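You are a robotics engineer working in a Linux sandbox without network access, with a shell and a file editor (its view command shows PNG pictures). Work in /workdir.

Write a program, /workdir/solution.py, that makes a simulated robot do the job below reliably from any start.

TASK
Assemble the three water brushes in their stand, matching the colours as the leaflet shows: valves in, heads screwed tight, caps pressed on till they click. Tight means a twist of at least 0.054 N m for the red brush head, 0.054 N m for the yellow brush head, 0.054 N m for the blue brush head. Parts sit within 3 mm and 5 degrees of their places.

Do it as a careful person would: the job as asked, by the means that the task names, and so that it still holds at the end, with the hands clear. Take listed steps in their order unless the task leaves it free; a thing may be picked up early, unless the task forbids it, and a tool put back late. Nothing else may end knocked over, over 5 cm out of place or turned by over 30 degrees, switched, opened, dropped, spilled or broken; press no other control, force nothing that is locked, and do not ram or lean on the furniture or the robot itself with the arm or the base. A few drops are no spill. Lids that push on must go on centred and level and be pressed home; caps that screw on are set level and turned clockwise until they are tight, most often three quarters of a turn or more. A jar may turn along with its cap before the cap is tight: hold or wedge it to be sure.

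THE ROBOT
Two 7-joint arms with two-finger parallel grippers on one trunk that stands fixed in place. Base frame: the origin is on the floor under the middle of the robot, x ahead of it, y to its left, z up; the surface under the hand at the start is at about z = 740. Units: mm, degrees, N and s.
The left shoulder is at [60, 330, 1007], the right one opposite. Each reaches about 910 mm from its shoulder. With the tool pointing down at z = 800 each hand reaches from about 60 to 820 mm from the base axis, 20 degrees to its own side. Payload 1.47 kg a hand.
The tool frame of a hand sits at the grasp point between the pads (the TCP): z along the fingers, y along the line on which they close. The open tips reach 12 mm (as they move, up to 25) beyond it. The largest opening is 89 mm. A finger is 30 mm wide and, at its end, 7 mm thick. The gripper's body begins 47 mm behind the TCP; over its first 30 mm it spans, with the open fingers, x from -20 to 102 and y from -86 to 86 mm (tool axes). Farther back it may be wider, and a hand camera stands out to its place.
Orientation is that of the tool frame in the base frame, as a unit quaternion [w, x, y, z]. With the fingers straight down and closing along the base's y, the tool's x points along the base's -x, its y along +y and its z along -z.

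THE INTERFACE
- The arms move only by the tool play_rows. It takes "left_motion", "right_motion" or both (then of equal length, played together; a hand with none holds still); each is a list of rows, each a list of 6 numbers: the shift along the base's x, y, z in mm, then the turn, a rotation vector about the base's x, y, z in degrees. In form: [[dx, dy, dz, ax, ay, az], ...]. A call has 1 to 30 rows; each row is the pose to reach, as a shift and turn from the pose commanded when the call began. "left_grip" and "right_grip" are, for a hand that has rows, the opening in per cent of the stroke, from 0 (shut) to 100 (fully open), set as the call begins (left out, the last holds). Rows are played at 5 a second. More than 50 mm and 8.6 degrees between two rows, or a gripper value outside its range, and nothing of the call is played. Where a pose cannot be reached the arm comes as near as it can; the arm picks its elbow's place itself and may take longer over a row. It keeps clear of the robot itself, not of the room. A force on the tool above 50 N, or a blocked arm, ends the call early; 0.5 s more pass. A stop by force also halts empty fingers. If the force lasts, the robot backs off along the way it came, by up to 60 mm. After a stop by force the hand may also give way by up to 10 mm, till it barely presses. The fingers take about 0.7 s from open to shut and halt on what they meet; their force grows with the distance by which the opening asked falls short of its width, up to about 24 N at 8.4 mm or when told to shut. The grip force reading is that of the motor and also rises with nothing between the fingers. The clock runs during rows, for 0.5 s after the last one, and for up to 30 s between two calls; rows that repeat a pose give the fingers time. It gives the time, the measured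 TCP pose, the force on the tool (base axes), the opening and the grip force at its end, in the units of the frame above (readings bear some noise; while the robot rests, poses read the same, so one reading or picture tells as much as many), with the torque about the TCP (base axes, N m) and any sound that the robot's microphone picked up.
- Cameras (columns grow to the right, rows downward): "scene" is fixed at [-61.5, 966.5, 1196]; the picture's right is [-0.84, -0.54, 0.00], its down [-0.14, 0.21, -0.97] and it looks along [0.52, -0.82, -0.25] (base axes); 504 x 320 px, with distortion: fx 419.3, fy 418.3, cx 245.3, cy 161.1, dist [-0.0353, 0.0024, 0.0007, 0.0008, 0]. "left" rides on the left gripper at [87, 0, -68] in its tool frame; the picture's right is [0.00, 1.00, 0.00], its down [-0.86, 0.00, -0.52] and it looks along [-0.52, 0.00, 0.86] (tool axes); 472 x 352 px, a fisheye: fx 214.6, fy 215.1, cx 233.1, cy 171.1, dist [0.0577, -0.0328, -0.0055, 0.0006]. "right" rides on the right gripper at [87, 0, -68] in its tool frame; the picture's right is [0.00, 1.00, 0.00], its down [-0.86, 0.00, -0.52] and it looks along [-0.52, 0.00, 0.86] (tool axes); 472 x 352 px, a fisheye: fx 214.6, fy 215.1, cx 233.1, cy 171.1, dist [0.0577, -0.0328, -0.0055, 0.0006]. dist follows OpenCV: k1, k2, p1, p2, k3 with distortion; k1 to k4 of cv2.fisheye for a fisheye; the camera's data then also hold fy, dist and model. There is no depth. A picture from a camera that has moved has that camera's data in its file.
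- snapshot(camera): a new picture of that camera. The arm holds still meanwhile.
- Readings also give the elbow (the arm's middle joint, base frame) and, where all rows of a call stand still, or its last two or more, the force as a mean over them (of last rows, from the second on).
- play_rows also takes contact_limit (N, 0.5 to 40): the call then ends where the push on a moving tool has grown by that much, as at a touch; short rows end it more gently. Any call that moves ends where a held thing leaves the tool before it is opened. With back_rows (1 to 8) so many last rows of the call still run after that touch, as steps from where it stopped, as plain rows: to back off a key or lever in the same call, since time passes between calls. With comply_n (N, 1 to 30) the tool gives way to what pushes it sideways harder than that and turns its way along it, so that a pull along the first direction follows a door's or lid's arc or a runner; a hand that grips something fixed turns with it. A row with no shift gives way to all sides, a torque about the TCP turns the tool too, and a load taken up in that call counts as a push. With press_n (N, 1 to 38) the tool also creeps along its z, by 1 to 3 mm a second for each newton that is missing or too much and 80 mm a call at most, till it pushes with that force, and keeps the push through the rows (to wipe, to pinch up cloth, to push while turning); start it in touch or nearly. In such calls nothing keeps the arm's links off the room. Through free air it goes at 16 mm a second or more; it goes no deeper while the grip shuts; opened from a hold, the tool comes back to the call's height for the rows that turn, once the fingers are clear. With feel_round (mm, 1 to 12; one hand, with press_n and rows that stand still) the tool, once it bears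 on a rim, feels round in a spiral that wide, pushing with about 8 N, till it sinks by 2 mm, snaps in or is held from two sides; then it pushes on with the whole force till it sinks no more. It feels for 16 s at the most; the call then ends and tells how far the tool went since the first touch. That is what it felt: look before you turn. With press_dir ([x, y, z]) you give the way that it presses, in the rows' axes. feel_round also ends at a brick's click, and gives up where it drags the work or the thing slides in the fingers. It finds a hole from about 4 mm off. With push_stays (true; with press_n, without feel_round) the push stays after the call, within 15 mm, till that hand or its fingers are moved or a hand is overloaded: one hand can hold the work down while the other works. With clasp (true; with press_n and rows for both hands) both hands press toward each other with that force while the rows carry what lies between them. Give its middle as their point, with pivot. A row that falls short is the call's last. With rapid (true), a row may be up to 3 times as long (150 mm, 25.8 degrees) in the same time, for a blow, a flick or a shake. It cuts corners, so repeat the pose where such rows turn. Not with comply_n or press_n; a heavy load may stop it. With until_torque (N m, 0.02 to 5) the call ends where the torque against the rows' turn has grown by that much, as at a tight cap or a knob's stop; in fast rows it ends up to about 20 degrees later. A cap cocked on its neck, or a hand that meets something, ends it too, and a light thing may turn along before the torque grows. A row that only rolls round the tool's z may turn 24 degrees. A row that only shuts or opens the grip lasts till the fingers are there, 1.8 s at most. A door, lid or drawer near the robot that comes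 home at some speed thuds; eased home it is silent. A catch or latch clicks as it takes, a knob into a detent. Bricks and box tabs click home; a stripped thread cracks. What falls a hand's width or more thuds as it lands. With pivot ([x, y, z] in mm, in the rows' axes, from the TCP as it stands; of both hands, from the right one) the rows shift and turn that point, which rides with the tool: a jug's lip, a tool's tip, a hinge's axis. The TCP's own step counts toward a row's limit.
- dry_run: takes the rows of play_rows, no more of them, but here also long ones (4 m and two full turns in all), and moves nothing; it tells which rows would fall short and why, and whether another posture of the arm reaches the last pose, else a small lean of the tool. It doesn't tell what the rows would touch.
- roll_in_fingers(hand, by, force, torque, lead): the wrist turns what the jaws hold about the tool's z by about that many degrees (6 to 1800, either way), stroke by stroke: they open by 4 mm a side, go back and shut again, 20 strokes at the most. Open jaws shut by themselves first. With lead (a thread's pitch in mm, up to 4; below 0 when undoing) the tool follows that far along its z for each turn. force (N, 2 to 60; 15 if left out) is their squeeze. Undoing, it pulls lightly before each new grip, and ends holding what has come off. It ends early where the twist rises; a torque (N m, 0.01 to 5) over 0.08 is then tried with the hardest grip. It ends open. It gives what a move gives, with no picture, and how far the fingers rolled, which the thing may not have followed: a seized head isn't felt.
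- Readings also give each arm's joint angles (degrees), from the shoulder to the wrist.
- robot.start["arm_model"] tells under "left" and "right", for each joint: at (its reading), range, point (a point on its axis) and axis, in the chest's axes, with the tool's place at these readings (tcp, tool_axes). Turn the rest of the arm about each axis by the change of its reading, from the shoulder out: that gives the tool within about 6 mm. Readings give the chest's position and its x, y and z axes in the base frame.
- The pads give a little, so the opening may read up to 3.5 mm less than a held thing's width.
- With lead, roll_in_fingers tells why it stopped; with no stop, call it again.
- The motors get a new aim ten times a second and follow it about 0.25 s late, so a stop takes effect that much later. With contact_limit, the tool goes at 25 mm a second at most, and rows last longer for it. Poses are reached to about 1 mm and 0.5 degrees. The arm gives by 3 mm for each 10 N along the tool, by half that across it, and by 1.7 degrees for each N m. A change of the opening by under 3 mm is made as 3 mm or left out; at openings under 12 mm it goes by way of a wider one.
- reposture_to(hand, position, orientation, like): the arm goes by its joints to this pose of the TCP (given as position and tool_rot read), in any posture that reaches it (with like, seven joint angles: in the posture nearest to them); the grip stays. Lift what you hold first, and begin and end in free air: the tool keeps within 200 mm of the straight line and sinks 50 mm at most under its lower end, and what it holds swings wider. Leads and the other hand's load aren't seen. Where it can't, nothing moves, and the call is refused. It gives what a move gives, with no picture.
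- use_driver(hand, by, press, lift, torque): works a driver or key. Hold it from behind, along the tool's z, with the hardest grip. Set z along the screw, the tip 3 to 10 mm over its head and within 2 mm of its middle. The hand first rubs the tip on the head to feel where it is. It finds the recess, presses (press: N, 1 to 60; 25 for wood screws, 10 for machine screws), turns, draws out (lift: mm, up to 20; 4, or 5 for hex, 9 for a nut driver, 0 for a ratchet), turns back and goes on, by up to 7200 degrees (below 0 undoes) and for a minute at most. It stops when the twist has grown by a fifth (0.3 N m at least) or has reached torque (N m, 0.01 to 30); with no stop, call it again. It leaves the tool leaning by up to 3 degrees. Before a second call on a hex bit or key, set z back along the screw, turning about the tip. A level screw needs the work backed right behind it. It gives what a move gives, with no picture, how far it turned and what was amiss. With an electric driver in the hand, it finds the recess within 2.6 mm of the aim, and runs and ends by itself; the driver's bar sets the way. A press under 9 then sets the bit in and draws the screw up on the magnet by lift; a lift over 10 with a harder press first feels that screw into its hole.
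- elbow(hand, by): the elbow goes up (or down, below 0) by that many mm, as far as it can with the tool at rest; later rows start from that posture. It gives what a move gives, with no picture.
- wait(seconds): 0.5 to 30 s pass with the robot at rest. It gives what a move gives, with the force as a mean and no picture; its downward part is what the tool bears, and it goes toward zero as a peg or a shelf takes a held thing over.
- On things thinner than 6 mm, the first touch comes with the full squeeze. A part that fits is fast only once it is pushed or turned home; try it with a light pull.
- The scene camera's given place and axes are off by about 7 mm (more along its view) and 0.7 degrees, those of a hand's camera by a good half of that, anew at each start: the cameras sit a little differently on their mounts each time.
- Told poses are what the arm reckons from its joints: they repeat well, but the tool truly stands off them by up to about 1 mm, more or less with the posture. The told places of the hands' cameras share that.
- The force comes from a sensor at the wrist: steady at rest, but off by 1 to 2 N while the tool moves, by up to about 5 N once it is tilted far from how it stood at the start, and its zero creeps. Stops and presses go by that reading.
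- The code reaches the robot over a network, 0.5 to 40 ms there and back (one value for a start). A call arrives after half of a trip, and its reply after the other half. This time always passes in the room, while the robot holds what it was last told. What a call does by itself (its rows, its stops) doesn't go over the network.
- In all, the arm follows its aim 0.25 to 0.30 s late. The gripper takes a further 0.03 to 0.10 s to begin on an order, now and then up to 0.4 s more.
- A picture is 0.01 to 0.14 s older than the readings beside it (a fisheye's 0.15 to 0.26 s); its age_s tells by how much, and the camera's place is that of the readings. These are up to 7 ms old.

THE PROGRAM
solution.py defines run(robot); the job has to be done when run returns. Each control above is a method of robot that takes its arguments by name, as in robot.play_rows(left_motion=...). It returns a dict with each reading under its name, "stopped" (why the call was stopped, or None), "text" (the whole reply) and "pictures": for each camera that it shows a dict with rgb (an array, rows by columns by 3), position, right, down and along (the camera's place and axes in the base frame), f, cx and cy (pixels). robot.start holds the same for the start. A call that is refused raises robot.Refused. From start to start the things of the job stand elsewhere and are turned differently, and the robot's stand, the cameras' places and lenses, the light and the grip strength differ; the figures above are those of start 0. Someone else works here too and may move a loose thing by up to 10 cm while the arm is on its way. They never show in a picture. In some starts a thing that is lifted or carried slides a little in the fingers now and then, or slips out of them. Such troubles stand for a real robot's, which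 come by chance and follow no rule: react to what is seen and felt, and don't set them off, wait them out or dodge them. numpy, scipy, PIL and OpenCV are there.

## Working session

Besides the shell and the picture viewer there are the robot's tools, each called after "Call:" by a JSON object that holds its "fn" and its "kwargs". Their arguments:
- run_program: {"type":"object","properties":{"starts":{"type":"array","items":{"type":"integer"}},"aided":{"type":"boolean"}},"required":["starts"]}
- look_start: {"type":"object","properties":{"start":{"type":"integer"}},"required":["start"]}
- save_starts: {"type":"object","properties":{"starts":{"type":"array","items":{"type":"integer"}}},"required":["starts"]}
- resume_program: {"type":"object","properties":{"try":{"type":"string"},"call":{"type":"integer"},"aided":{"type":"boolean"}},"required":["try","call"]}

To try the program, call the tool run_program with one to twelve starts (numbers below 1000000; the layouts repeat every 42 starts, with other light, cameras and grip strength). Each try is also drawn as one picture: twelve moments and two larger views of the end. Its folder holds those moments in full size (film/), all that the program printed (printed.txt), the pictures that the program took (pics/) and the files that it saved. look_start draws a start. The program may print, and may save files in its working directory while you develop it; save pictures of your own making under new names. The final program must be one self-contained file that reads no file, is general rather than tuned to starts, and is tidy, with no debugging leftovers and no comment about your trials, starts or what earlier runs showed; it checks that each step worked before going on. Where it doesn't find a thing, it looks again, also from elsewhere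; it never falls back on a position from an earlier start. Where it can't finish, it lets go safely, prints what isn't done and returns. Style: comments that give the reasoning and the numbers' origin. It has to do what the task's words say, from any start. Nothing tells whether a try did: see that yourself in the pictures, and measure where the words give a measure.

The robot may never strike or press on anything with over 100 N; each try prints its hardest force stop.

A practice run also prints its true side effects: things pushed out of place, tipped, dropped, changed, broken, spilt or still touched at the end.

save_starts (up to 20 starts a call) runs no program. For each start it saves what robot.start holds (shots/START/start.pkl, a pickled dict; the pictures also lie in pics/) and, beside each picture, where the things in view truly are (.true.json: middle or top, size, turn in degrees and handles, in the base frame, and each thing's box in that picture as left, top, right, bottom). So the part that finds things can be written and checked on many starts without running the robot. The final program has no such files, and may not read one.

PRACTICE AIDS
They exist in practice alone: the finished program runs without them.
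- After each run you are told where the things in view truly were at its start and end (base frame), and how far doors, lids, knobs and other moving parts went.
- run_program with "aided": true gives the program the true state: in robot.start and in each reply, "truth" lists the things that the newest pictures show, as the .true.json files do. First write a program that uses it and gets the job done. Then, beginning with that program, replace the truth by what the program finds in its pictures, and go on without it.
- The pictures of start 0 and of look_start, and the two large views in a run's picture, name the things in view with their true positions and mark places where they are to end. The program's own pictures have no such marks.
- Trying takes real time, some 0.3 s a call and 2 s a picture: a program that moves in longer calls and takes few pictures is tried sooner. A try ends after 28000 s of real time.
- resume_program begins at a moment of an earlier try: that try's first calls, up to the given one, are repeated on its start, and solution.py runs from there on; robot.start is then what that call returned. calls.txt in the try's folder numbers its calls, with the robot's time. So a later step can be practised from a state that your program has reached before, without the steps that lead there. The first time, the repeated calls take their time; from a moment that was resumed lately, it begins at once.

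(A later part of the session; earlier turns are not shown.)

```bash
cd /workdir; cat src/a_base.py src/b_world.py src/c_arm.py
```

```text
"""Assembles three water brushes in their stand, in the leaflet's order: barrels, valves, heads, caps.

Lengths are in mm and angles in degrees, in the base frame unless said otherwise.
"""
import copy
import functools
import itertools

import cv2
import numpy as np
from scipy.optimize import least_squares
from scipy.spatial.transform import Rotation

HANDS = ("left", "right")
COLOURS = ("red", "yellow", "blue")
X, Y, Z = np.eye(3)

# Sizes of the things, measured on rectified close-up pictures and by touch.
TABLE = 740.0
BOARD_TOP = TABLE + 9
STAND_SIZE = np.array([176.0, 72.0, 36.0])
STAND_TOP = TABLE + STAND_SIZE[2]
SOCKET_SIZE = np.array([21.0, 16.0])
SOCKET_DEPTH = 28.0
SOCKET_PITCH = 56.0
DOT_OFFSET = 25.0          # from a socket to its coloured dot
DOT_RADIUS = 7.5
DOT_HEIGHT = 0.5           # the dots are stickers that stand a little proud
STAND_OFFSET = 4.0         # from the row of sockets to the stand's middle, toward the dots
LEAFLET_SIZE = np.array([420.0, 297.0])
LEAFLET_LEAN = 27.0

# The parts as convex pieces: a material ("own" is the part's colour) and (height, radius) pairs, counted from the end
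# that goes down. The barrel's flat body is given apart; only its neck is round.
BARREL_BODY = np.array([20.0, 15.0, 90.5])
BORE_RADIUS = 4.2
SHAPES = {
    "barrel": [("own", [(90, 6.5), (102, 6.5)])],
    "valve": [("dark", [(0, 2.3), (1.8, 3.6), (10, 3.6)]), ("dark", [(10, 5.7), (19.3, 5.7), (20, 5)]), ("dark", [(20, 1.7), (22, 1.7)])],
    "head": [("own", [(0, 10), (26.5, 10)]), (None, [(26.5, 7.7), (36, 7.7), (44, 3.4)]), (None, [(44, 3.2), (48, 3.6), (60, 0.5)])],
    "cap": [("own", [(0, 9.5), (47.5, 9.6), (49, 8.6)])],
}
KINDS = list(SHAPES)
LENGTH = {kind: shape[-1][1][-1][0] for kind, shape in SHAPES.items()}
MIDDLE = {"barrel": 51.0, "valve": 13.0, "head": 13.25, "cap": 24.5}   # of the piece that shows the part's colour


class Trouble(Exception):
    """A step did not work out; the caller looks again or gives up."""


def unit(v):
    v = np.asarray(v, float)
    return v / np.sqrt((v * v).sum(axis=-1, keepdims=True))


def turn(axis, degrees):
    return cv2.Rodrigues(np.radians(degrees) * np.asarray(axis, float))[0]


def turn_between(R_from, R_to):
    """The rotation vector, in degrees about the base's axes, that takes one orientation to the other."""
    return Rotation.from_matrix(R_to @ R_from.T).as_rotvec(degrees=True)


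def heading(degrees):
    return turn(Z, degrees)[:, 0]


def heading_of(v):
    return float(np.degrees(np.arctan2(v[1], v[0])))


def angle(u, v):
    return float(np.degrees(np.arccos(np.clip(unit(u) @ unit(v), -1, 1))))


def frame(z, x_near):
    """Axes with the given z, and with x as near to x_near as it can be."""
    z = unit(z)
    x = unit(x_near - z * (x_near @ z))
    return np.column_stack([x, np.cross(z, x), z])


def grid(*ranges):
    return np.array(list(itertools.product(*ranges)), float)


class Pose:
    """A place p and axes R (as columns)."""

    def __init__(self, p, R):
        self.p, self.R = np.asarray(p, float), np.asarray(R, float)

    def __call__(self, local):
        return np.asarray(local, float) @ self.R.T + self.p

    def __matmul__(self, other):
        return Pose(self(other.p), self.R @ other.R)

    def __add__(self, shift):
        return Pose(self.p + shift, self.R)

    def __sub__(self, shift):
        return Pose(self.p - shift, self.R)

    def local(self, points):
        return (np.asarray(points, float) - self.p) @ self.R

    def inverse(self):
        return Pose(-self.p @ self.R, self.R.T)

    def nudged(self, change):
        """Shifted by change[:3] and turned by change[3:] (degrees), both in its own axes."""
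        return self @ Pose(change[:3], turn(change[3:], 1.0))

    def toward(self, other, share):
        return Pose(self.p + share * (other.p - self.p), turn(turn_between(self.R, other.R), share) @ self.R)

    @property
    def axis(self):
        return self.R[:, 2]


# ---------------------------------------------------------------- what stands on the table

class Solid:
    """A box, or a cylinder along its z, by its middle and half sizes."""

    def __init__(self, pose, half, round_=False):
        self.pose, self.half, self.round = pose, np.array(half, float), round_

    @property
    def reach(self):
        """From its middle along the base's axes."""
        return np.abs(self.pose.R) @ self.half

    def distance(self, points):
        """Below 0 for points inside."""
        x, y, z = np.abs(self.pose.R.T @ (points - self.pose.p).T)
        if self.round:
            x, y = np.sqrt(x * x + y * y), -np.inf
        x, y, z = x - self.half[0], y - self.half[1], z - self.half[2]
        outside = np.sqrt(np.maximum(x, 0) ** 2 + np.maximum(y, 0) ** 2 + np.maximum(z, 0) ** 2)
        return outside + np.minimum(np.maximum(np.maximum(x, y), z), 0)

    def blocks(self, points, eye):
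        """Which points the solid, taken as a box, hides from the eye. Points on its near faces are not hidden."""
        start = self.pose.local(eye)
        way = self.pose.local(points) - start + 1e-9
        a, b = (-self.half - start) / way, (self.half - start) / way
        enter, leave = np.minimum(a, b).max(axis=1), np.maximum(a, b).min(axis=1)
        return (enter < leave) & (enter < 0.99) & (leave > 0)


def block(pose, middle, size, round_=False):
    return Solid(Pose(pose(middle), pose.R), np.array(size) / 2, round_)


def ring(radius, z=0.0, x=0.0, y=0.0):
    around = np.arange(24) * np.pi / 12
    return np.column_stack([x + radius * np.cos(around), y + radius * np.sin(around), np.full(24, z)])


def corners(middle, size):
    return np.array(middle) + grid(*[(-0.5, 0.5)] * 3) * size


class Part:
    """A barrel, valve, head or cap. Its pose sits on the end that goes down, with z toward the other end."""

    def __init__(self, kind, colour, pose):
        self.kind, self.colour, self.pose = kind, colour, pose

    def __str__(self):
        return self.kind if self.kind == "valve" else f"{self.colour} {self.kind}"

    def at(self, pose):
        return Part(self.kind, self.colour, pose)

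    @property
    def middle(self):
        """The middle of the piece that shows the part's colour."""
        return self.pose(MIDDLE[self.kind] * Z)

    def pieces(self):
        """Convex pieces, as (vertices in the part's axes, material)."""
        out = [(np.vstack([ring(radius, z) for z, radius in profile]), self.colour if material == "own" else material)
               for material, profile in SHAPES[self.kind]]
        if self.kind == "barrel":   # its long edges are rounded by 4.5 mm, its ends by 3 mm
            x, y, half = BARREL_BODY / 2 - [4.5, 4.5, 0]
            body = [ring(radius, half + end * (half - short), sx * x, sy * y)[::2]
                    for sx, sy, end in grid(*[(-1, 1)] * 3) for radius, short in ((4.5, 3), (3.6, 0.9), (1.5, 0))]
            out.append((np.vstack(body), self.colour))
        return out

    def vertices(self):
        return self.pose(np.vstack([vertices for vertices, _ in self.pieces()]))

    def solids(self):
        out = []
        for _, profile in SHAPES[self.kind]:
            (bottom, _), (top, radius) = np.min(profile, axis=0), np.max(profile, axis=0)
            out.append(block(self.pose, [0, 0, (bottom + top) / 2], [2 * radius, 2 * radius, top - bottom], True))
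        if self.kind == "barrel":
            out.append(block(self.pose, [0, 0, BARREL_BODY[2] / 2], BARREL_BODY))
        return out

    def balls(self):
        """Rows of (x, y, z, radius) that cover the part."""
        along = np.linspace(6, LENGTH[self.kind] - 6, 6)
        return np.column_stack([self.pose(np.outer(along, Z)), np.full(6, 7.0 if self.kind == "valve" else 11.0)])


class Board:
    """A parts board, by the middle of its top: it carries either two rails and a bar, or six pegs."""
    SIZE = 200.0
    RAILS = [((-60, 0, 6), (8, 168, 12)), ((-5, 0, 6), (8, 168, 12)), ((75, 0, 7), (24, 160, 14))]
    PEGS = [((x, y, 4), (12, 12, 8)) for x in (-50, 50) for y in (-61, 0, 61)]

    def __init__(self, pose, railed):
        self.pose, self.railed = pose, railed

    def pieces(self):
        tops = [corners(middle, size) for middle, size in self.RAILS] if self.railed else \
            [np.vstack([ring(size[0] / 2, z, x, y) for z in (0, size[2])]) for (x, y, _), size in self.PEGS]
        plate = corners([0, 0, (TABLE - BOARD_TOP) / 2], [self.SIZE, self.SIZE, BOARD_TOP - TABLE])
        return [(plate, "wood")] + [(top, None) for top in tops]

    def solids(self):
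        plate = block(self.pose, [0, 0, -20], [self.SIZE, self.SIZE, 40])   # into the table: nothing lies under it
        return [plate] + [block(self.pose, middle, size, not self.railed)
                          for middle, size in (self.RAILS if self.railed else self.PEGS)]


class World:
    """What the robot believes about the table."""

    def __init__(self):
        self.stand = None      # Pose on the middle socket's mouth: x toward the blue socket or the red, y toward the dots
        self.slots = {}        # colour -> x of its socket in the stand's axes
        self.leaflet = None    # Pose on the middle of its lower edge: y up the sheet, z out of its face
        self.boards = []
        self.clutter = []      # solids round things that are no part of the job
        self.loose = []        # parts on the table
        self.built = {colour: [] for colour in COLOURS}   # kinds in each socket, from the bottom up
        self.fast = set()      # those of them, as (kind, colour), that are felt to be home
        self.mistaken = []     # places where something looked like a part from afar, but not from near

    def socket(self, colour):
        return Pose(self.stand([self.slots[colour], 0, 0]), self.stand.R)

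    def seat(self, kind, colour):
        """Where a part sits when it is home."""
        above_floor = {"barrel": 0, "valve": 92, "head": 90, "cap": 117}[kind]
        return self.socket(colour) + Z * (above_floor - SOCKET_DEPTH)

    def brush_solids(self, but=None):
        out = []
        for colour, kinds in self.built.items():
            for kind in kinds if colour != but else ():
                # A head that is not yet screwed down stands up to 12 mm higher.
                for lift in (0, 12) if kind == "head" and (kind, colour) not in self.fast else (0,):
                    out += Part(kind, colour, self.seat(kind, colour) + Z * lift).solids()
        return out

    def fixtures(self):
        out = []
        if self.leaflet is not None:
            out.append(block(self.leaflet, [0, LEAFLET_SIZE[1] / 2, -40], [*LEAFLET_SIZE, 80]))
        if self.stand is not None:
            out.append(block(self.stand, [0, STAND_OFFSET, -STAND_SIZE[2] / 2], STAND_SIZE))
        return out

    def solids(self, skip=(), skip_brush=None):
        things = [solid for thing in self.boards + self.loose if thing not in skip for solid in thing.solids()]
        return things + self.clutter + self.fixtures() + self.brush_solids(but=skip_brush)


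def near(solids, point, within):
    return [solid for solid in solids if solid.distance(point[None])[0] < within]


def clearance(balls, solids, table=True):
    """The least gap between balls, as rows of (x, y, z, radius), and the solids or the table."""
    centres, radii = balls[:, :3], balls[:, 3]
    least = float((centres[:, 2] - radii).min() - TABLE) if table else 60.0
    low, high = (centres - radii[:, None]).min(axis=0), (centres + radii[:, None]).max(axis=0)
    for solid in solids:
        if (np.maximum(low - solid.pose.p, solid.pose.p - high) - solid.reach).max() < least:
            least = min(least, float((solid.distance(centres) - radii).min()))
    return least


# ---------------------------------------------------------------- the robot's shape and joints

STROKE = 88.8
FINGER_HALF_WIDTH = 15.0


def tip_depth(opening):
    """How far the fingertips reach beyond the TCP: they swing on 55 mm links, 12 mm when open and 25 at most."""
    return np.sqrt(55.0 ** 2 - (opening / 2 - 9) ** 2) - 30


@functools.lru_cache
def finger_balls(opening):
    """Points on both fingers, in tool axes: 7 mm thick over the last 12 mm, and 13 mm thick behind that."""
    across = np.linspace(-FINGER_HALF_WIDTH, FINGER_HALF_WIDTH, 9)
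    outline = [(0, 0), (3.5, 0), (7, 0), (0, 6), (7, 6), (0, 12), (7, 12), (13, 12), (0, 20), (13, 20),
               (0, 30), (13, 30), (0, 45), (13, 45)]
    return np.array([(x, side * (opening / 2 + out), tip_depth(opening) - back, 0)
                     for x in across for side in (-1, 1) for out, back in outline])


@functools.lru_cache
def palm_balls(opening):
    """The rest of the hand, as the other hand's camera shows it: knuckles, body, a box on its back, the camera."""
    tip = tip_depth(opening)
    balls = [(x, side * (opening / 2 + out), tip - back, 9) for side in (-1, 1)
             for x, out, back in ((0, 16, 52), (0, 28, 63), (0, 38, 70), (0, 46, 75), (-8, 7, 58), (8, 7, 58))]
    balls += [(x, y, -63, 14) for x in (-12, 12) for y in (-42, -21, 0, 21, 42)]
    balls += [(0, y, z, r) for y in (-26, 0, 26) for z, r in ((-85, 31), (-115, 36), (-150, 39))]
    balls += [(-46, y, z, 18) for y in (-9, 9) for z in (-100, -120)]
    balls += [(96, 0, -88, 24), (68, 0, -110, 12), (0, 0, -190, 56), (0, 0, -245, 48)]
    return np.array(balls, float)


def finger_boxes(opening):
    """Corners of the convex pieces that hide part of the hand's own picture: tips, fingers, knuckles and links."""
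    tip, half = tip_depth(opening), opening / 2
    spans = [((-15, 15), (half, half + 7), (tip - 12, tip)), ((-15, 15), (half, half + 13), (tip - 48, tip - 12)),
             ((-18, 18), (half, half + 19), (tip - 64, tip - 46)), ((-9, 9), (half, half + 34), (tip - 80, tip - 55)),
             ((-9, 9), (half, half + 58), (tip - 85, tip - 68))]
    return [grid(*span) * [1, side, 1] for span in spans for side in (-1, 1)]


def placed(balls, pose):
    return np.column_stack([pose(balls[:, :3]), balls[:, 3]])


class Arm:
    """Forward and inverse kinematics from the robot's own description of its joints."""

    def __init__(self, model, chest):
        self.at, self.range = np.array(model["at"]), np.array(model["range"])
        self.points, self.axes = np.array(model["point"]) + chest, unit(model["axis"])
        self.tool = Pose(np.array(model["tcp"]) + chest,
                         Rotation.from_matrix(np.array(model["tool_axes"]).T).as_matrix())

    def chain(self, joints):
        """The tool's pose, and each joint's point and axis."""
        R, shift, points, axes = np.eye(3), np.zeros(3), np.empty((7, 3)), np.empty((7, 3))
        for i, change in enumerate(joints - self.at):
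            points[i], axes[i] = R @ self.points[i] + shift, R @ self.axes[i]
            R = R @ turn(self.axes[i], change)
            shift = points[i] - R @ self.points[i]
        return Pose(shift, R) @ self.tool, points, axes

    def solve(self, pose, seed, margin=6.0):
        """Joints near the seed that reach the pose (damped least squares; 1 radian counts as 200 mm), or None."""
        joints, best = np.array(seed, float), np.inf
        for step in range(60):
            tool, points, axes = self.chain(joints)
            error = np.r_[pose.p - tool.p, 200 * cv2.Rodrigues(pose.R @ tool.R.T)[0].ravel()]
            size = np.linalg.norm(error)
            if size < 0.3:
                return joints
            if step % 8 == 7:
                if size > 0.9 * best:
                    break
                best = size
            J = np.vstack([np.cross(axes, tool.p - points).T, 200 * axes.T])
            change = J.T @ np.linalg.solve(J @ J.T + 150 * np.eye(6), error * min(1, 130 / size))
            joints = np.clip(joints + np.degrees(change), self.range[:, 0] + margin, self.range[:, 1] - margin)
        return None

    def postures(self, pose, near):
        """Several ways to reach a pose: from the given joints, and from each way that the wrist can fold."""
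        to_tool = pose.p - self.points[0]
        seeds = [near]
        for roll, bend in ((0, 60), (0, -40), (-85, 60), (85, 60), (-85, -50), (85, -50)):
            seed = np.array([heading_of(to_tool) * self.axes[0][2], 25, 0, 100, roll, bend, 0])
            tool, _, axes = self.chain(seed)
            seed[6] = np.degrees(np.arctan2(np.cross(tool.R[:, 0], pose.R[:, 0]) @ axes[6], tool.R[:, 0] @ pose.R[:, 0]))
            seeds.append(seed)
            if abs(seed[6]) > 120:
                seeds.append(np.r_[seed[:6], -np.sign(seed[6]) * 150])
        found = []
        for seed in seeds:
            joints = self.solve(pose, seed, margin=14)
            if joints is not None and all(np.abs(joints - other).max() > 15 for other in found):
                found.append(joints)
        return found

    def strain(self, joints):
        """A cost, in degrees of travel, of postures that leave little room: near a limit, stretched, or with the
        elbow low or near the trunk."""
        room = np.minimum(joints - self.range[:, 0], self.range[:, 1] - joints)
        elbow = self.chain(joints)[1][3]
        return 4 * np.maximum(35 - room, 0).sum() + 6 * max(45 - joints[3], 0) \
            + 2 * max(60 - elbow[2] + self.points[0][2], 0) + max(200 - np.hypot(*elbow[:2]), 0)

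    def balls(self, joints):
        """The links from the shoulder to the wrist. The forearm runs along the fifth axis, off the elbow's line."""
        _, points, axes = self.chain(joints)
        forearm = points[4] - axes[4] * ((points[4] - points[3]) @ axes[4])
        spans = ((points[1], points[3], 68, 5), (points[3], forearm, 62, 2), (forearm, points[4], 54, 8))
        return np.vstack([np.column_stack([np.linspace(a, b, n), np.full(n, r)]) for a, b, r, n in spans])
```

```bash
cd /workdir; cat src/d_motion.py src/e_view.py src/f_fit.py
```

```text
# ---------------------------------------------------------------- moving

# The hand camera in tool axes as designed; each run measures how it really sits.
CAMERA = Pose([86.5, 0, -67.7], frame([-0.516, 0, 0.857], Y))
PARK_OUT = 520.0   # an idle hand waits this far to its own side, clear of everything the other one does


class Hand:
    """One arm with its gripper and camera."""

    def __init__(self, cell, name):
        self.cell, self.name = cell, name
        self.side = 1 if name == "left" else -1
        start = cell.robot.start
        self.arm = Arm(start["arm_model"][name], np.array(start["chest position"]))
        self.mount = Pose(np.zeros(3), np.eye(3))   # the camera's true pose in its told pose
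        self.bias = np.zeros(3)                     # from where the arm reckons it is to where it is
        self.white = np.ones(3)                     # the table's colour in this camera
        self.held = None                            # the part in the fingers, in tool axes
        self.asked = self.pose

    def read(self, what):
        return np.array(self.cell.reply[f"{self.name}_{what}"], float)

    @property
    def told_pose(self):
        w, x, y, z = self.read("tool_rot")
        return Pose(self.read("position"), Rotation.from_quat([x, y, z, w]).as_matrix())

    @property
    def pose(self):
        return self.told_pose + self.bias

    @property
    def joints(self):
        return self.read("joint angles")

    @property
    def opening(self):
        return float(self.read("width"))

    @property
    def other(self):
        return self.cell.hands[HANDS[self.name == "left"]]

    def tool_balls(self, opening=None):
        opening = self.opening if opening is None else opening
        balls = [finger_balls(opening)[::5], palm_balls(opening)]
        return np.vstack(balls + ([self.held.balls()] if self.held else []))

    def room(self, joints, solids, tool_balls):
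        """The least gap of the whole arm to the table's things, to the other arm and to its own hand."""
        links, tool = self.arm.balls(joints), placed(tool_balls, self.arm.chain(joints)[0])
        other = np.vstack([self.other.arm.balls(self.other.joints), placed(palm_balls(STROKE), self.other.pose)])
        mine = np.vstack([links, tool[tool[:, 3] > 12]])
        return min(clearance(np.vstack([links, tool]), solids), gap(mine, other) - 40,
                   gap(tool[::2], links[:6]))

    def posture(self, pose, solids, near=None, need=8.0, opening=None, tool_balls=None):
        """The cheapest clear posture for a pose as (cost, joints), or None."""
        near = self.joints if near is None else near
        balls = self.tool_balls(opening) if tool_balls is None else tool_balls
        found = [(travel(near, joints) + self.arm.strain(joints), joints) for joints in self.arm.postures(pose, near)]
        for cost, joints in sorted(found, key=lambda option: option[0]):
            if self.room(joints, solids, balls) >= need:
                return cost, joints
        return None

    def raised(self, joints, by, solids):
        """The roomiest posture that has the tool so much higher, or drawn inward as well; None if there is none."""
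        tool, balls = self.arm.chain(joints)[0], self.tool_balls()
        inward = unit(self.arm.points[0] + 330 * X + Y * self.side * 60 - tool.p) * [1, 1, 0]
        options = [self.arm.solve(tool + by * step, joints) for step in (Z, Z + inward, 0.3 * Z + inward)]
        return max((option for option in options if option is not None), key=lambda option: self.room(option, solids, balls), default=None)

    def tightest(self, way, solids):
        """Where a way lacks room the most, as (lack, leg, joints), or None if it is clear."""
        balls, lacks = self.tool_balls(), []
        ends = [(self.room(end, solids, balls), end) for end in (way[0], way[-1])]
        for leg, (a, b) in enumerate(zip(way, way[1:])):
            for joints in np.linspace(a, b, int(np.abs(b - a).max() / 3) + 3)[1:-1]:
                # 30 mm of room on the way; near an end, no more than that end has, plus a little per degree.
                need = min(30, *(room - 3 + 0.3 * np.abs(joints - end).max() for room, end in ends))
                lacks.append((need - self.room(joints, solids, balls), leg, joints))
        worst = max(lacks, key=lambda lack: lack[0])
        return worst if worst[0] > 0 else None

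    def route(self, goal, solids):
        """Postures to pass on the way to the goal. It is raised wherever it is tight; where that doesn't do, the hand
        rises first and comes down last."""
        for lift in (0, 60, 130):
            lifted = [self.raised(end, lift, solids) for end in (self.joints, goal) if lift]
            way = [self.joints, *(joints for joints in lifted if joints is not None), goal]
            for _ in range(5 if lift else 3):
                tight = self.tightest(way, solids)
                if tight is None:
                    return way
                lack, leg, joints = tight
                joints = self.raised(joints, lack + 35, solids)
                if joints is None:
                    break
                way.insert(leg + 1, joints)
        raise Trouble(f"the {self.name} hand finds no clear way")

    def go(self, goal, pose=None):
        """Goes by the joints to a posture, round the things on the table."""
        solids = self.cell.world.solids()
        try:
            way = self.route(goal, solids)
        except Trouble:
            self.hops(self.route(self.home(), solids))
            way = self.route(goal, solids)
        self.hops(way, pose)

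    def hops(self, way, last_pose=None):
        """The robot picks its own path, and only over a short swing is that sure to be the one that was checked."""
        stops = [joints for a, b in zip(way, way[1:]) for joints in np.linspace(a, b, int(travel(a, b) / 90) + 2)[1:]]
        for joints in stops:
            self.hop(joints, last_pose if joints is stops[-1] else None)

    def hop(self, goal, pose=None, depth=0):
        """The robot refuses a swing that sags or bulges much; halves of the same swing do neither."""
        pose = pose or self.arm.chain(goal)[0]
        x, y, z, w = Rotation.from_matrix(pose.R).as_quat().tolist()
        try:
            self.cell.call("reposture_to", hand=self.name, position=(pose.p - self.bias).tolist(), orientation=[w, x, y, z],
                           like=goal.tolist())
            self.asked = pose
        except self.cell.robot.Refused:
            if depth == 3:
                self.glide(pose)
            else:
                self.hop((self.joints + goal) / 2, None, depth + 1)
                self.hop(goal, pose, depth + 1)
        if np.linalg.norm(self.pose.p - pose.p) > 12:
            raise Trouble(f"the {self.name} hand was held up on its way")

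    def home(self, out=330.0):
        """A posture high over the table's near edge, fingers down and forward."""
        pose = Pose([430, self.side * out, 1030], frame(-Z + 0.4 * X, X))
        return self.arm.solve(pose, [0, -10, 0, 120, 0, 50, 0])

    def park(self):
        if self.pose.p[1] * self.side < PARK_OUT - 30:
            self.go(self.home(PARK_OUT))

    def rows(self, rows, opening=None, **options):
        """Plays rows and tells why they stopped, or None."""
        options[f"{self.name}_motion"] = np.asarray(rows, float).tolist()
        if opening is not None:
            options[f"{self.name}_grip"] = float(np.clip(100 * opening / STROKE, 0, 100))
        return self.cell.call("play_rows", **options)["stopped"]

    @property
    def aim(self):
        """The pose that rows count from. It is the one last asked for, which the arm misses by some 0.5 mm, anew
        for each pose; where the arm is far from that, it was stopped and counts from where it is."""
        now = self.pose
        on_course = np.linalg.norm(self.asked.p - now.p) < 1.8 and np.linalg.norm(turn_between(self.asked.R, now.R)) < 1.5
        return self.asked if on_course else now

    def glide(self, pose, step=35.0, **options):
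        """A straight move. Tells why it stopped, or None."""
        while True:
            start = self.aim
            move = np.r_[pose.p - start.p, turn_between(start.R, pose.R)]
            count = int(max(np.linalg.norm(move[:3]) / step, np.linalg.norm(move[3:]) / 8)) + 1
            stopped = self.rows([move * (i + 1) / count for i in range(count)][:30], **options)
            # After a touch the robot counts from the line, as far along as the tool got.
            share = (self.pose.p - start.p) @ move[:3] / (move[:3] @ move[:3] + 1e-6) if stopped else min(30 / count, 1)
            self.asked = start.toward(pose, share)
            if stopped or count <= 30:
                return stopped

    def spin(self, middle, to, step=22.0, **options):
        """Rolls an upright tool to so many degrees clockwise from the middle pose. Tells why it stopped, or None."""
        by = to + turn_between(middle.R, self.aim.R)[2]
        count = int(abs(by) / step) + 1
        self.asked = middle.nudged([0, 0, 0, 0, 0, to])
        # The last row comes twice, since the wrist lags behind.
        return self.rows([[0, 0, 0, 0, 0, -by * min(i + 1, count) / count] for i in range(count + 1)], **options)

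    def grip(self, opening):
        self.rows(np.zeros((1, 6)), opening)

    def reach(self, pose, solids=None):
        """Goes to a pose by whatever way is clear."""
        found = self.posture(pose, self.cell.world.solids() if solids is None else solids, need=3)
        if found is None:
            raise Trouble(f"the {self.name} hand can't reach its place")
        self.go(found[1], pose)

    def picture(self):
        """A picture is up to 0.26 s older than the readings, so the arm rests for it first. Every picture also shows
        how a held part sits by now."""
        self.cell.call("wait", seconds=0.5)
        view = View(self.cell.robot.snapshot(camera=self.name)["pictures"][self.name], self)
        if holding(self):
            self.held = sight_held(self.held, view)
            view.cover([(view.tool @ self.held.pose)(vertices) for vertices, _ in self.held.pieces()])
        return view

    def viewpoint(self, target, eyes):
        """The cheapest clear (joints, pose) that has the target in sight from one of the given camera places."""
        solids, now, balls = self.cell.world.solids(), self.pose, self.tool_balls()
        options = []
        for rank, eye in enumerate(eyes):
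            ray, cost = unit(target - eye), 30 * rank + self.cell.whim(120)
            # The fingers hide the picture's lower third, so the target goes in its middle or up to 26 degrees higher.
            for roll, high in itertools.product(range(0, 360, 30), (0, 13, 26)):
                R = frame(ray, X + 0.01 * Y) @ turn(Z, roll) @ turn(X, -high)
                pose = Pose(eye, R) @ CAMERA.inverse()
                if pose.axis[2] < -0.4 and clearance(placed(balls, pose), solids) >= 15:
                    outward = unit((pose.p - self.arm.points[0]) * [1, 1, 0])
                    awkward = angle(pose.axis, 0.3 * outward - Z) + 0.15 * angle(pose.R[:, 0], outward)
                    options.append((cost + awkward + 0.5 * np.linalg.norm(turn_between(now.R, pose.R)), pose))
        reached = []
        for cost, pose in sorted(options, key=lambda option: option[0])[:25]:
            found = len(reached) < 4 and self.posture(pose, solids, need=15)
            if found:
                reached.append((cost + 0.2 * found[0], found[1], pose))
        return min(reached, key=lambda option: option[0])[1:] if reached else None

    def look(self, target, eyes):
        found = self.viewpoint(target, eyes)
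        if found is None:
            raise Trouble(f"the {self.name} hand finds no place to look from")
        self.go(*found)
        return self.picture().without_stand()


def gap(balls, others):
    apart = np.linalg.norm(balls[:, None, :3] - others[None, :, :3], axis=2)
    return float((apart - balls[:, None, 3] - others[None, :, 3]).min())


def travel(a, b):
    """The cost of going between two postures; the last joint only spins the hand, so it counts less."""
    return float(np.linalg.norm((a - b) * [1, 1, 1, 1, 1, 1, 0.6]))


class Cell:
    """The robot, its latest readings and its picture of the table."""

    def __init__(self, robot):
        self.robot, self.reply, self.world = robot, robot.start, World()
        self.hands = {name: Hand(self, name) for name in HANDS}
        self.clicks = 0     # heard so far
        self.setbacks = 0   # since the last part went home
        self.chance = np.random.default_rng(0)

    def call(self, what, **arguments):
        self.reply = getattr(self.robot, what)(**arguments)
        self.clicks += any(line.startswith("heard") and ("snap" in line or "click" in line) for line in self.reply["text"].splitlines())
        return self.reply

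    def whim(self, size):
        """A random cost that comes in after a setback, so that the same choice isn't made over and over."""
        return self.chance.uniform(0, size) * min(self.setbacks / 2, 1)

    def nearest_first(self, point):
        return sorted(self.hands.values(), key=lambda hand: -hand.side * point[1])




# ---------------------------------------------------------------- pictures

HUES = {"red": 0, "yellow": 46, "blue": 221}


def ramp(value, zero, one):
    return np.clip((value - zero) / (one - zero), 0, 1)


def sample(image, pixels):
    """The image at fractional pixels, given in an array of any shape."""
    flat = np.asarray(pixels, np.float32).reshape(1, -1, 2)
    values = [cv2.remap(image, flat[:, at:at + 32000], None, cv2.INTER_LINEAR, borderMode=cv2.BORDER_REPLICATE)
              for at in range(0, flat.shape[1], 32000)]   # OpenCV limits a map's sides
    return np.hstack(values).reshape(np.shape(pixels)[:-1] + image.shape[2:])


class View:
    """A picture of a hand's fisheye camera, with the place that it was taken from."""

    def __init__(self, picture, hand):
        self.hand, self.told_tool, self.opening = hand, hand.told_pose, hand.opening
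        axes = np.column_stack([picture["right"], picture["down"], picture["along"]])
        # The camera's place is reckoned from the tool's, so that what is seen and where the tool goes agree.
        self.told = Pose(self.told_tool(CAMERA.p), Rotation.from_matrix(axes).as_matrix())
        self.focal, self.centre = np.array([picture["f"], picture["fy"]]), np.array([picture["cx"], picture["cy"]])
        self.lens = picture["dist"]
        self.rgb, self.maps, self.covers = picture["rgb"], {}, []

    @property
    def pose(self):
        return Pose(self.told(self.hand.mount.p) + self.hand.bias, self.told.R @ self.hand.mount.R)

    @property
    def tool(self):
        return self.told_tool + self.hand.bias

    def project(self, points, pose=None):
        x, y, z = (pose or self.pose).local(np.reshape(points, (-1, 3))).T
        out = np.sqrt(x * x + y * y) + 1e-9
        off_axis = np.minimum(np.arctan2(out, z), 1.4)
        t, (k1, k2, k3, k4) = off_axis * off_axis, self.lens
        stretch = off_axis * (1 + t * (k1 + t * (k2 + t * (k3 + t * k4)))) / out
        pixels = np.array([x * stretch * self.focal[0] + self.centre[0], y * stretch * self.focal[1] + self.centre[1]]).T
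        return pixels.reshape(np.shape(points)[:-1] + (2,))

    def scale(self, point):
        """Pixels per mm at a point."""
        return self.focal[0] / np.linalg.norm(point - self.pose.p)

    def map(self, name):
        if name not in self.maps:
            self.maps[name] = self.make_map(name).astype(np.float32)
        return self.maps[name]

    def at(self, name, points):
        return sample(self.map(name), self.project(points))

    def make_map(self, name):
        """How much each pixel is like a material, from 0 to 1. With the table taken as neutral, the plastics have
        a saturation of 0.5 to 0.8; the wood has hue 33 and saturation 0.35."""
        if name == "rgb":
            return self.rgb / self.hand.white
        if name == "free":
            return self.free_pixels()
        hue, saturation, value = cv2.split(cv2.cvtColor(cv2.GaussianBlur(self.map("rgb"), (0, 0), 0.6), cv2.COLOR_RGB2HSV))
        saturation = saturation * value / (value + 6)   # the hue of nearly black pixels is only grain
        if name in HUES:
            off = np.abs((hue - HUES[name] + 180) % 360 - 180)
            strength = ramp(saturation + 0.014 * np.minimum(hue - 40, 12), 0.42, 0.58) if name == "yellow" \
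                else ramp(saturation, 0.18, 0.45)
            # Closing fills the glint that runs along a round part.
            return cv2.morphologyEx(ramp(off, 24, 12) * strength, cv2.MORPH_CLOSE, np.ones((3, 3), np.uint8))
        if name == "wood":
            return ramp(np.abs(hue - 31), 16, 8) * ramp(saturation, 0.1, 0.26)
        if name == "colourful":
            return ramp(saturation, 0.12, 0.35)
        if name == "dark":   # not bounded, so that it still tells black from the deep shadow at its foot
            return -1.5 * np.log(value + 4) - 1.5 * np.minimum(saturation, 0.3)
        # The black valves are darker or greyer than whatever is round them, in light and in shadow alike.
        blackness = -np.log(value + 4) - 2.5 * np.minimum(saturation, 0.3)
        size = int(np.clip(26 * self.focal[0] / max(self.told.p[2] - BOARD_TOP, 1), 15, 45))
        standing_out = cv2.morphologyEx(blackness, cv2.MORPH_TOPHAT, np.ones((size, size), np.uint8))
        blackest = cv2.dilate(cv2.blur(standing_out * self.map("free"), (3, 3)), np.ones((size // 2, size // 2), np.uint8))
        black = ramp(standing_out - np.clip(blackest - 0.8, 0, 0.6), 0.15, 0.65) * ramp(saturation, 0.3, 0.16) \
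            * ramp(value / np.percentile(value, 85), 0.8, 0.55)
        # Blue blurred into wood looks grey too.
        return black * (1 - cv2.dilate(self.map("blue"), np.ones((5, 5), np.uint8)))

    def cover(self, pieces):
        """From now on these convex pieces count as being in the way, like the hand."""
        self.covers += pieces
        self.maps.pop("free", None)

    def without_stand(self):
        """Covers the brushes and the stand's marks, which would pass for loose parts."""
        world = self.hand.cell.world
        self.cover([solid.pose(corners(np.zeros(3), 2 * solid.half)) for solid in world.brush_solids()])
        self.cover([world.stand(vertices) for vertices, _ in stand_marks(world)])
        return self

    def free_pixels(self):
        """1 inside the lens's circle wherever the hand itself is not in the way."""
        height, width = self.rgb.shape[:2]
        u, v = np.meshgrid(np.arange(width), np.arange(height))
        free = (np.hypot(u - self.centre[0], v - self.centre[1]) < 1.05 * self.focal[0]).astype(np.uint8)
        free[:2], free[int(self.centre[1] + 0.62 * self.focal[1]):] = 0, 0
        for vertices in [*map(self.tool, finger_boxes(self.opening)), *self.covers]:
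            cv2.fillConvexPoly(free, cv2.convexHull(self.project(vertices).round().astype(np.int32)), 0)
        return cv2.erode(free, np.ones((3, 3), np.uint8))


# ---------------------------------------------------------------- laying a known shape over its edges in pictures

def outline(pieces, pose, view):
    """The visible outline of convex pieces stacked along z: points in their axes, outward normals, and materials."""
    eye = pose.local(view.pose.p)
    axes = frame(np.mean([vertices.mean(axis=0) for vertices, _ in pieces], axis=0) - eye, unit([1, 0.37, 0.11]))

    def flat(points):   # as a pinhole camera that looks straight at the thing would see it
        v = (points - eye) @ axes
        return v[:, :2] / v[:, 2:]

    loops = [vertices[cv2.convexHull(flat(vertices).astype(np.float32), returnPoints=False).ravel()] for vertices, _ in pieces]
    loops = [np.vstack([loop, loop[:1]]) for loop in loops]
    depth = [np.abs(vertices[:, 2].mean() - eye[2]) for vertices, _ in pieces]
    points, normals, materials = [], [], []
    for i, loop in enumerate(loops):
        along = np.r_[0, np.cumsum(np.linalg.norm(np.diff(view.project(pose(loop)), axis=0), axis=1))]
        steps = np.arange(0.5, along[-1], 2.0)
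        here, ahead = (np.column_stack([np.interp(s, along, loop[:, k]) for k in range(3)]) for s in (steps, steps + 0.4))
        for j, other in enumerate(loops):
            if j != i and (depth[j] < depth[i] or pieces[j][1] == pieces[i][1]):
                rim = flat(other)
                outward = unit(np.diff(rim, axis=0) + 1e-12)[:, ::-1] * [1, -1]
                shown = ((flat(here)[:, None] - rim[:-1]) * outward).sum(axis=2).max(axis=1) > 0.5 / view.focal[0]
                here, ahead = here[shown], ahead[shown]
        points.append(here)
        normals.append(unit(view.project(pose(ahead)) - view.project(pose(here)) + 1e-9)[:, ::-1] * [1, -1])
        materials += [pieces[i][1]] * len(here)
    return np.vstack(points), np.vstack(normals), np.array(materials, object)


def edges(view, pixels, normals, materials, reach):
    """Along each normal, the offset of the nearest strong edge that has the material inside, and how clear it is."""
    steps = np.arange(-reach - 2, reach + 2.1, 0.5)
    lines = pixels[:, None] + steps[:, None] * normals[:, None]
    rgb = sample(view.map("rgb"), lines)
    slope = np.zeros(lines.shape[:2])
    slope[:, 1:-1] = np.linalg.norm(rgb[:, 2:] - rgb[:, :-2], axis=2) / (rgb.mean(axis=(1, 2))[:, None] + 25)
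    right_way = np.full_like(slope, 0.4)
    for material in set(materials) - {None}:
        likeness = sample(view.map(material), lines[materials == material])
        right_way[materials == material, 4:-4] = np.clip(likeness[:, :-8] - likeness[:, 8:], 0.02, 1)
    merit = np.sqrt(slope) * right_way * np.exp(-0.7 * (steps / reach) ** 2)
    merit[:, 1:-1] *= (slope[:, 1:-1] >= slope[:, 2:]) & (slope[:, 1:-1] >= slope[:, :-2])
    rows, best = np.arange(len(pixels)), merit[:, 4:-4].argmax(axis=1) + 4
    before, peak, after = (slope[rows, best + k] for k in (-1, 0, 1))
    offset = steps[best] + 0.25 * np.clip((before - after) / (before - 2 * peak + after - 1e-9), -2, 2)
    return offset, ramp(peak, 0.04, 0.14) * right_way[rows, best] * (merit[rows, best] > 0)


def shows(view, points, solids):
    """Which points are hidden neither by the hand nor by the given solids."""
    shown = view.at("free", points) > 0.99
    for solid in solids:
        shown &= ~solid.blocks(points, view.pose.p)
    return shown


def fit(pieces, pose, views, slack, pivot=np.zeros(3), reach=5.0, solids=(), masked=True):
    """Moves a shape until its outline lies on edges in all views. Slack tells how far (one sigma: mm along, then
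    degrees about, its own axes) the given pose may be off at the pivot; reach is the first search's, in pixels.
    Returns the pose, and the share of the outline that then has an edge."""
    def moved(change):
        R = turn(change[3:], 1.0)
        return pose @ Pose(pivot + change[:3] - R @ pivot, R)

    change, slack, support = np.zeros(6), np.maximum(slack, 1e-3), 0.0
    for radius in np.round(2 * np.geomspace(reach, 1.5, int(np.log2(reach) * 2))) / 2:
        now = moved(change)
        slopes, offsets, clear = [np.zeros((0, 6))], [[]], [[]]
        for view in views:
            points, normals, materials = outline(pieces, now, view)
            keep = shows(view, now(points), solids) if masked and len(points) else np.ones(len(points), bool)
            if keep.any():
                points, normals = points[keep], normals[keep]
                pixels, *shifted = view.project(now(points) + np.vstack([np.zeros(3), 0.1 * pose.R.T])[:, None])
                offset, clearness = edges(view, pixels, normals, materials[keep], radius)
                per_mm = ((shifted - pixels) * normals).sum(axis=2).T / 0.1
                slopes.append(np.hstack([per_mm, np.radians(np.cross((now(points) - now(pivot)) @ pose.R, per_mm))]))
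                offsets.append(offset)
                clear.append(clearness)
        J, offsets, clear = np.vstack(slopes), np.concatenate(offsets), np.concatenate(clear)
        if not len(offsets):
            break
        step = np.zeros(6)
        for width in (radius, radius / 2, radius / 3):   # reweighting lets go of edges that belong to other things
            weights = clear / (1 + ((offsets - J @ step) / width) ** 2) ** 2
            step = np.linalg.solve((J.T * weights) @ J + np.diag(slack ** -2), (J.T * weights) @ offsets - change / slack ** 2)
        change = change + step
        support = float((ramp(clear, 0, 0.35) * ramp(np.abs(offsets - J @ step), 1.4, 0.6)).mean())
    return moved(change), support


def best_fit(pieces, poses, *arguments):
    """A fit from each of several first guesses; a later guess has to be clearly better than the first."""
    fits = [fit(pieces, pose, *arguments) for pose in poses]
    best = max(fits, key=lambda result: result[1])
    return best if best[1] > fits[0][1] + 0.04 else fits[0]
```

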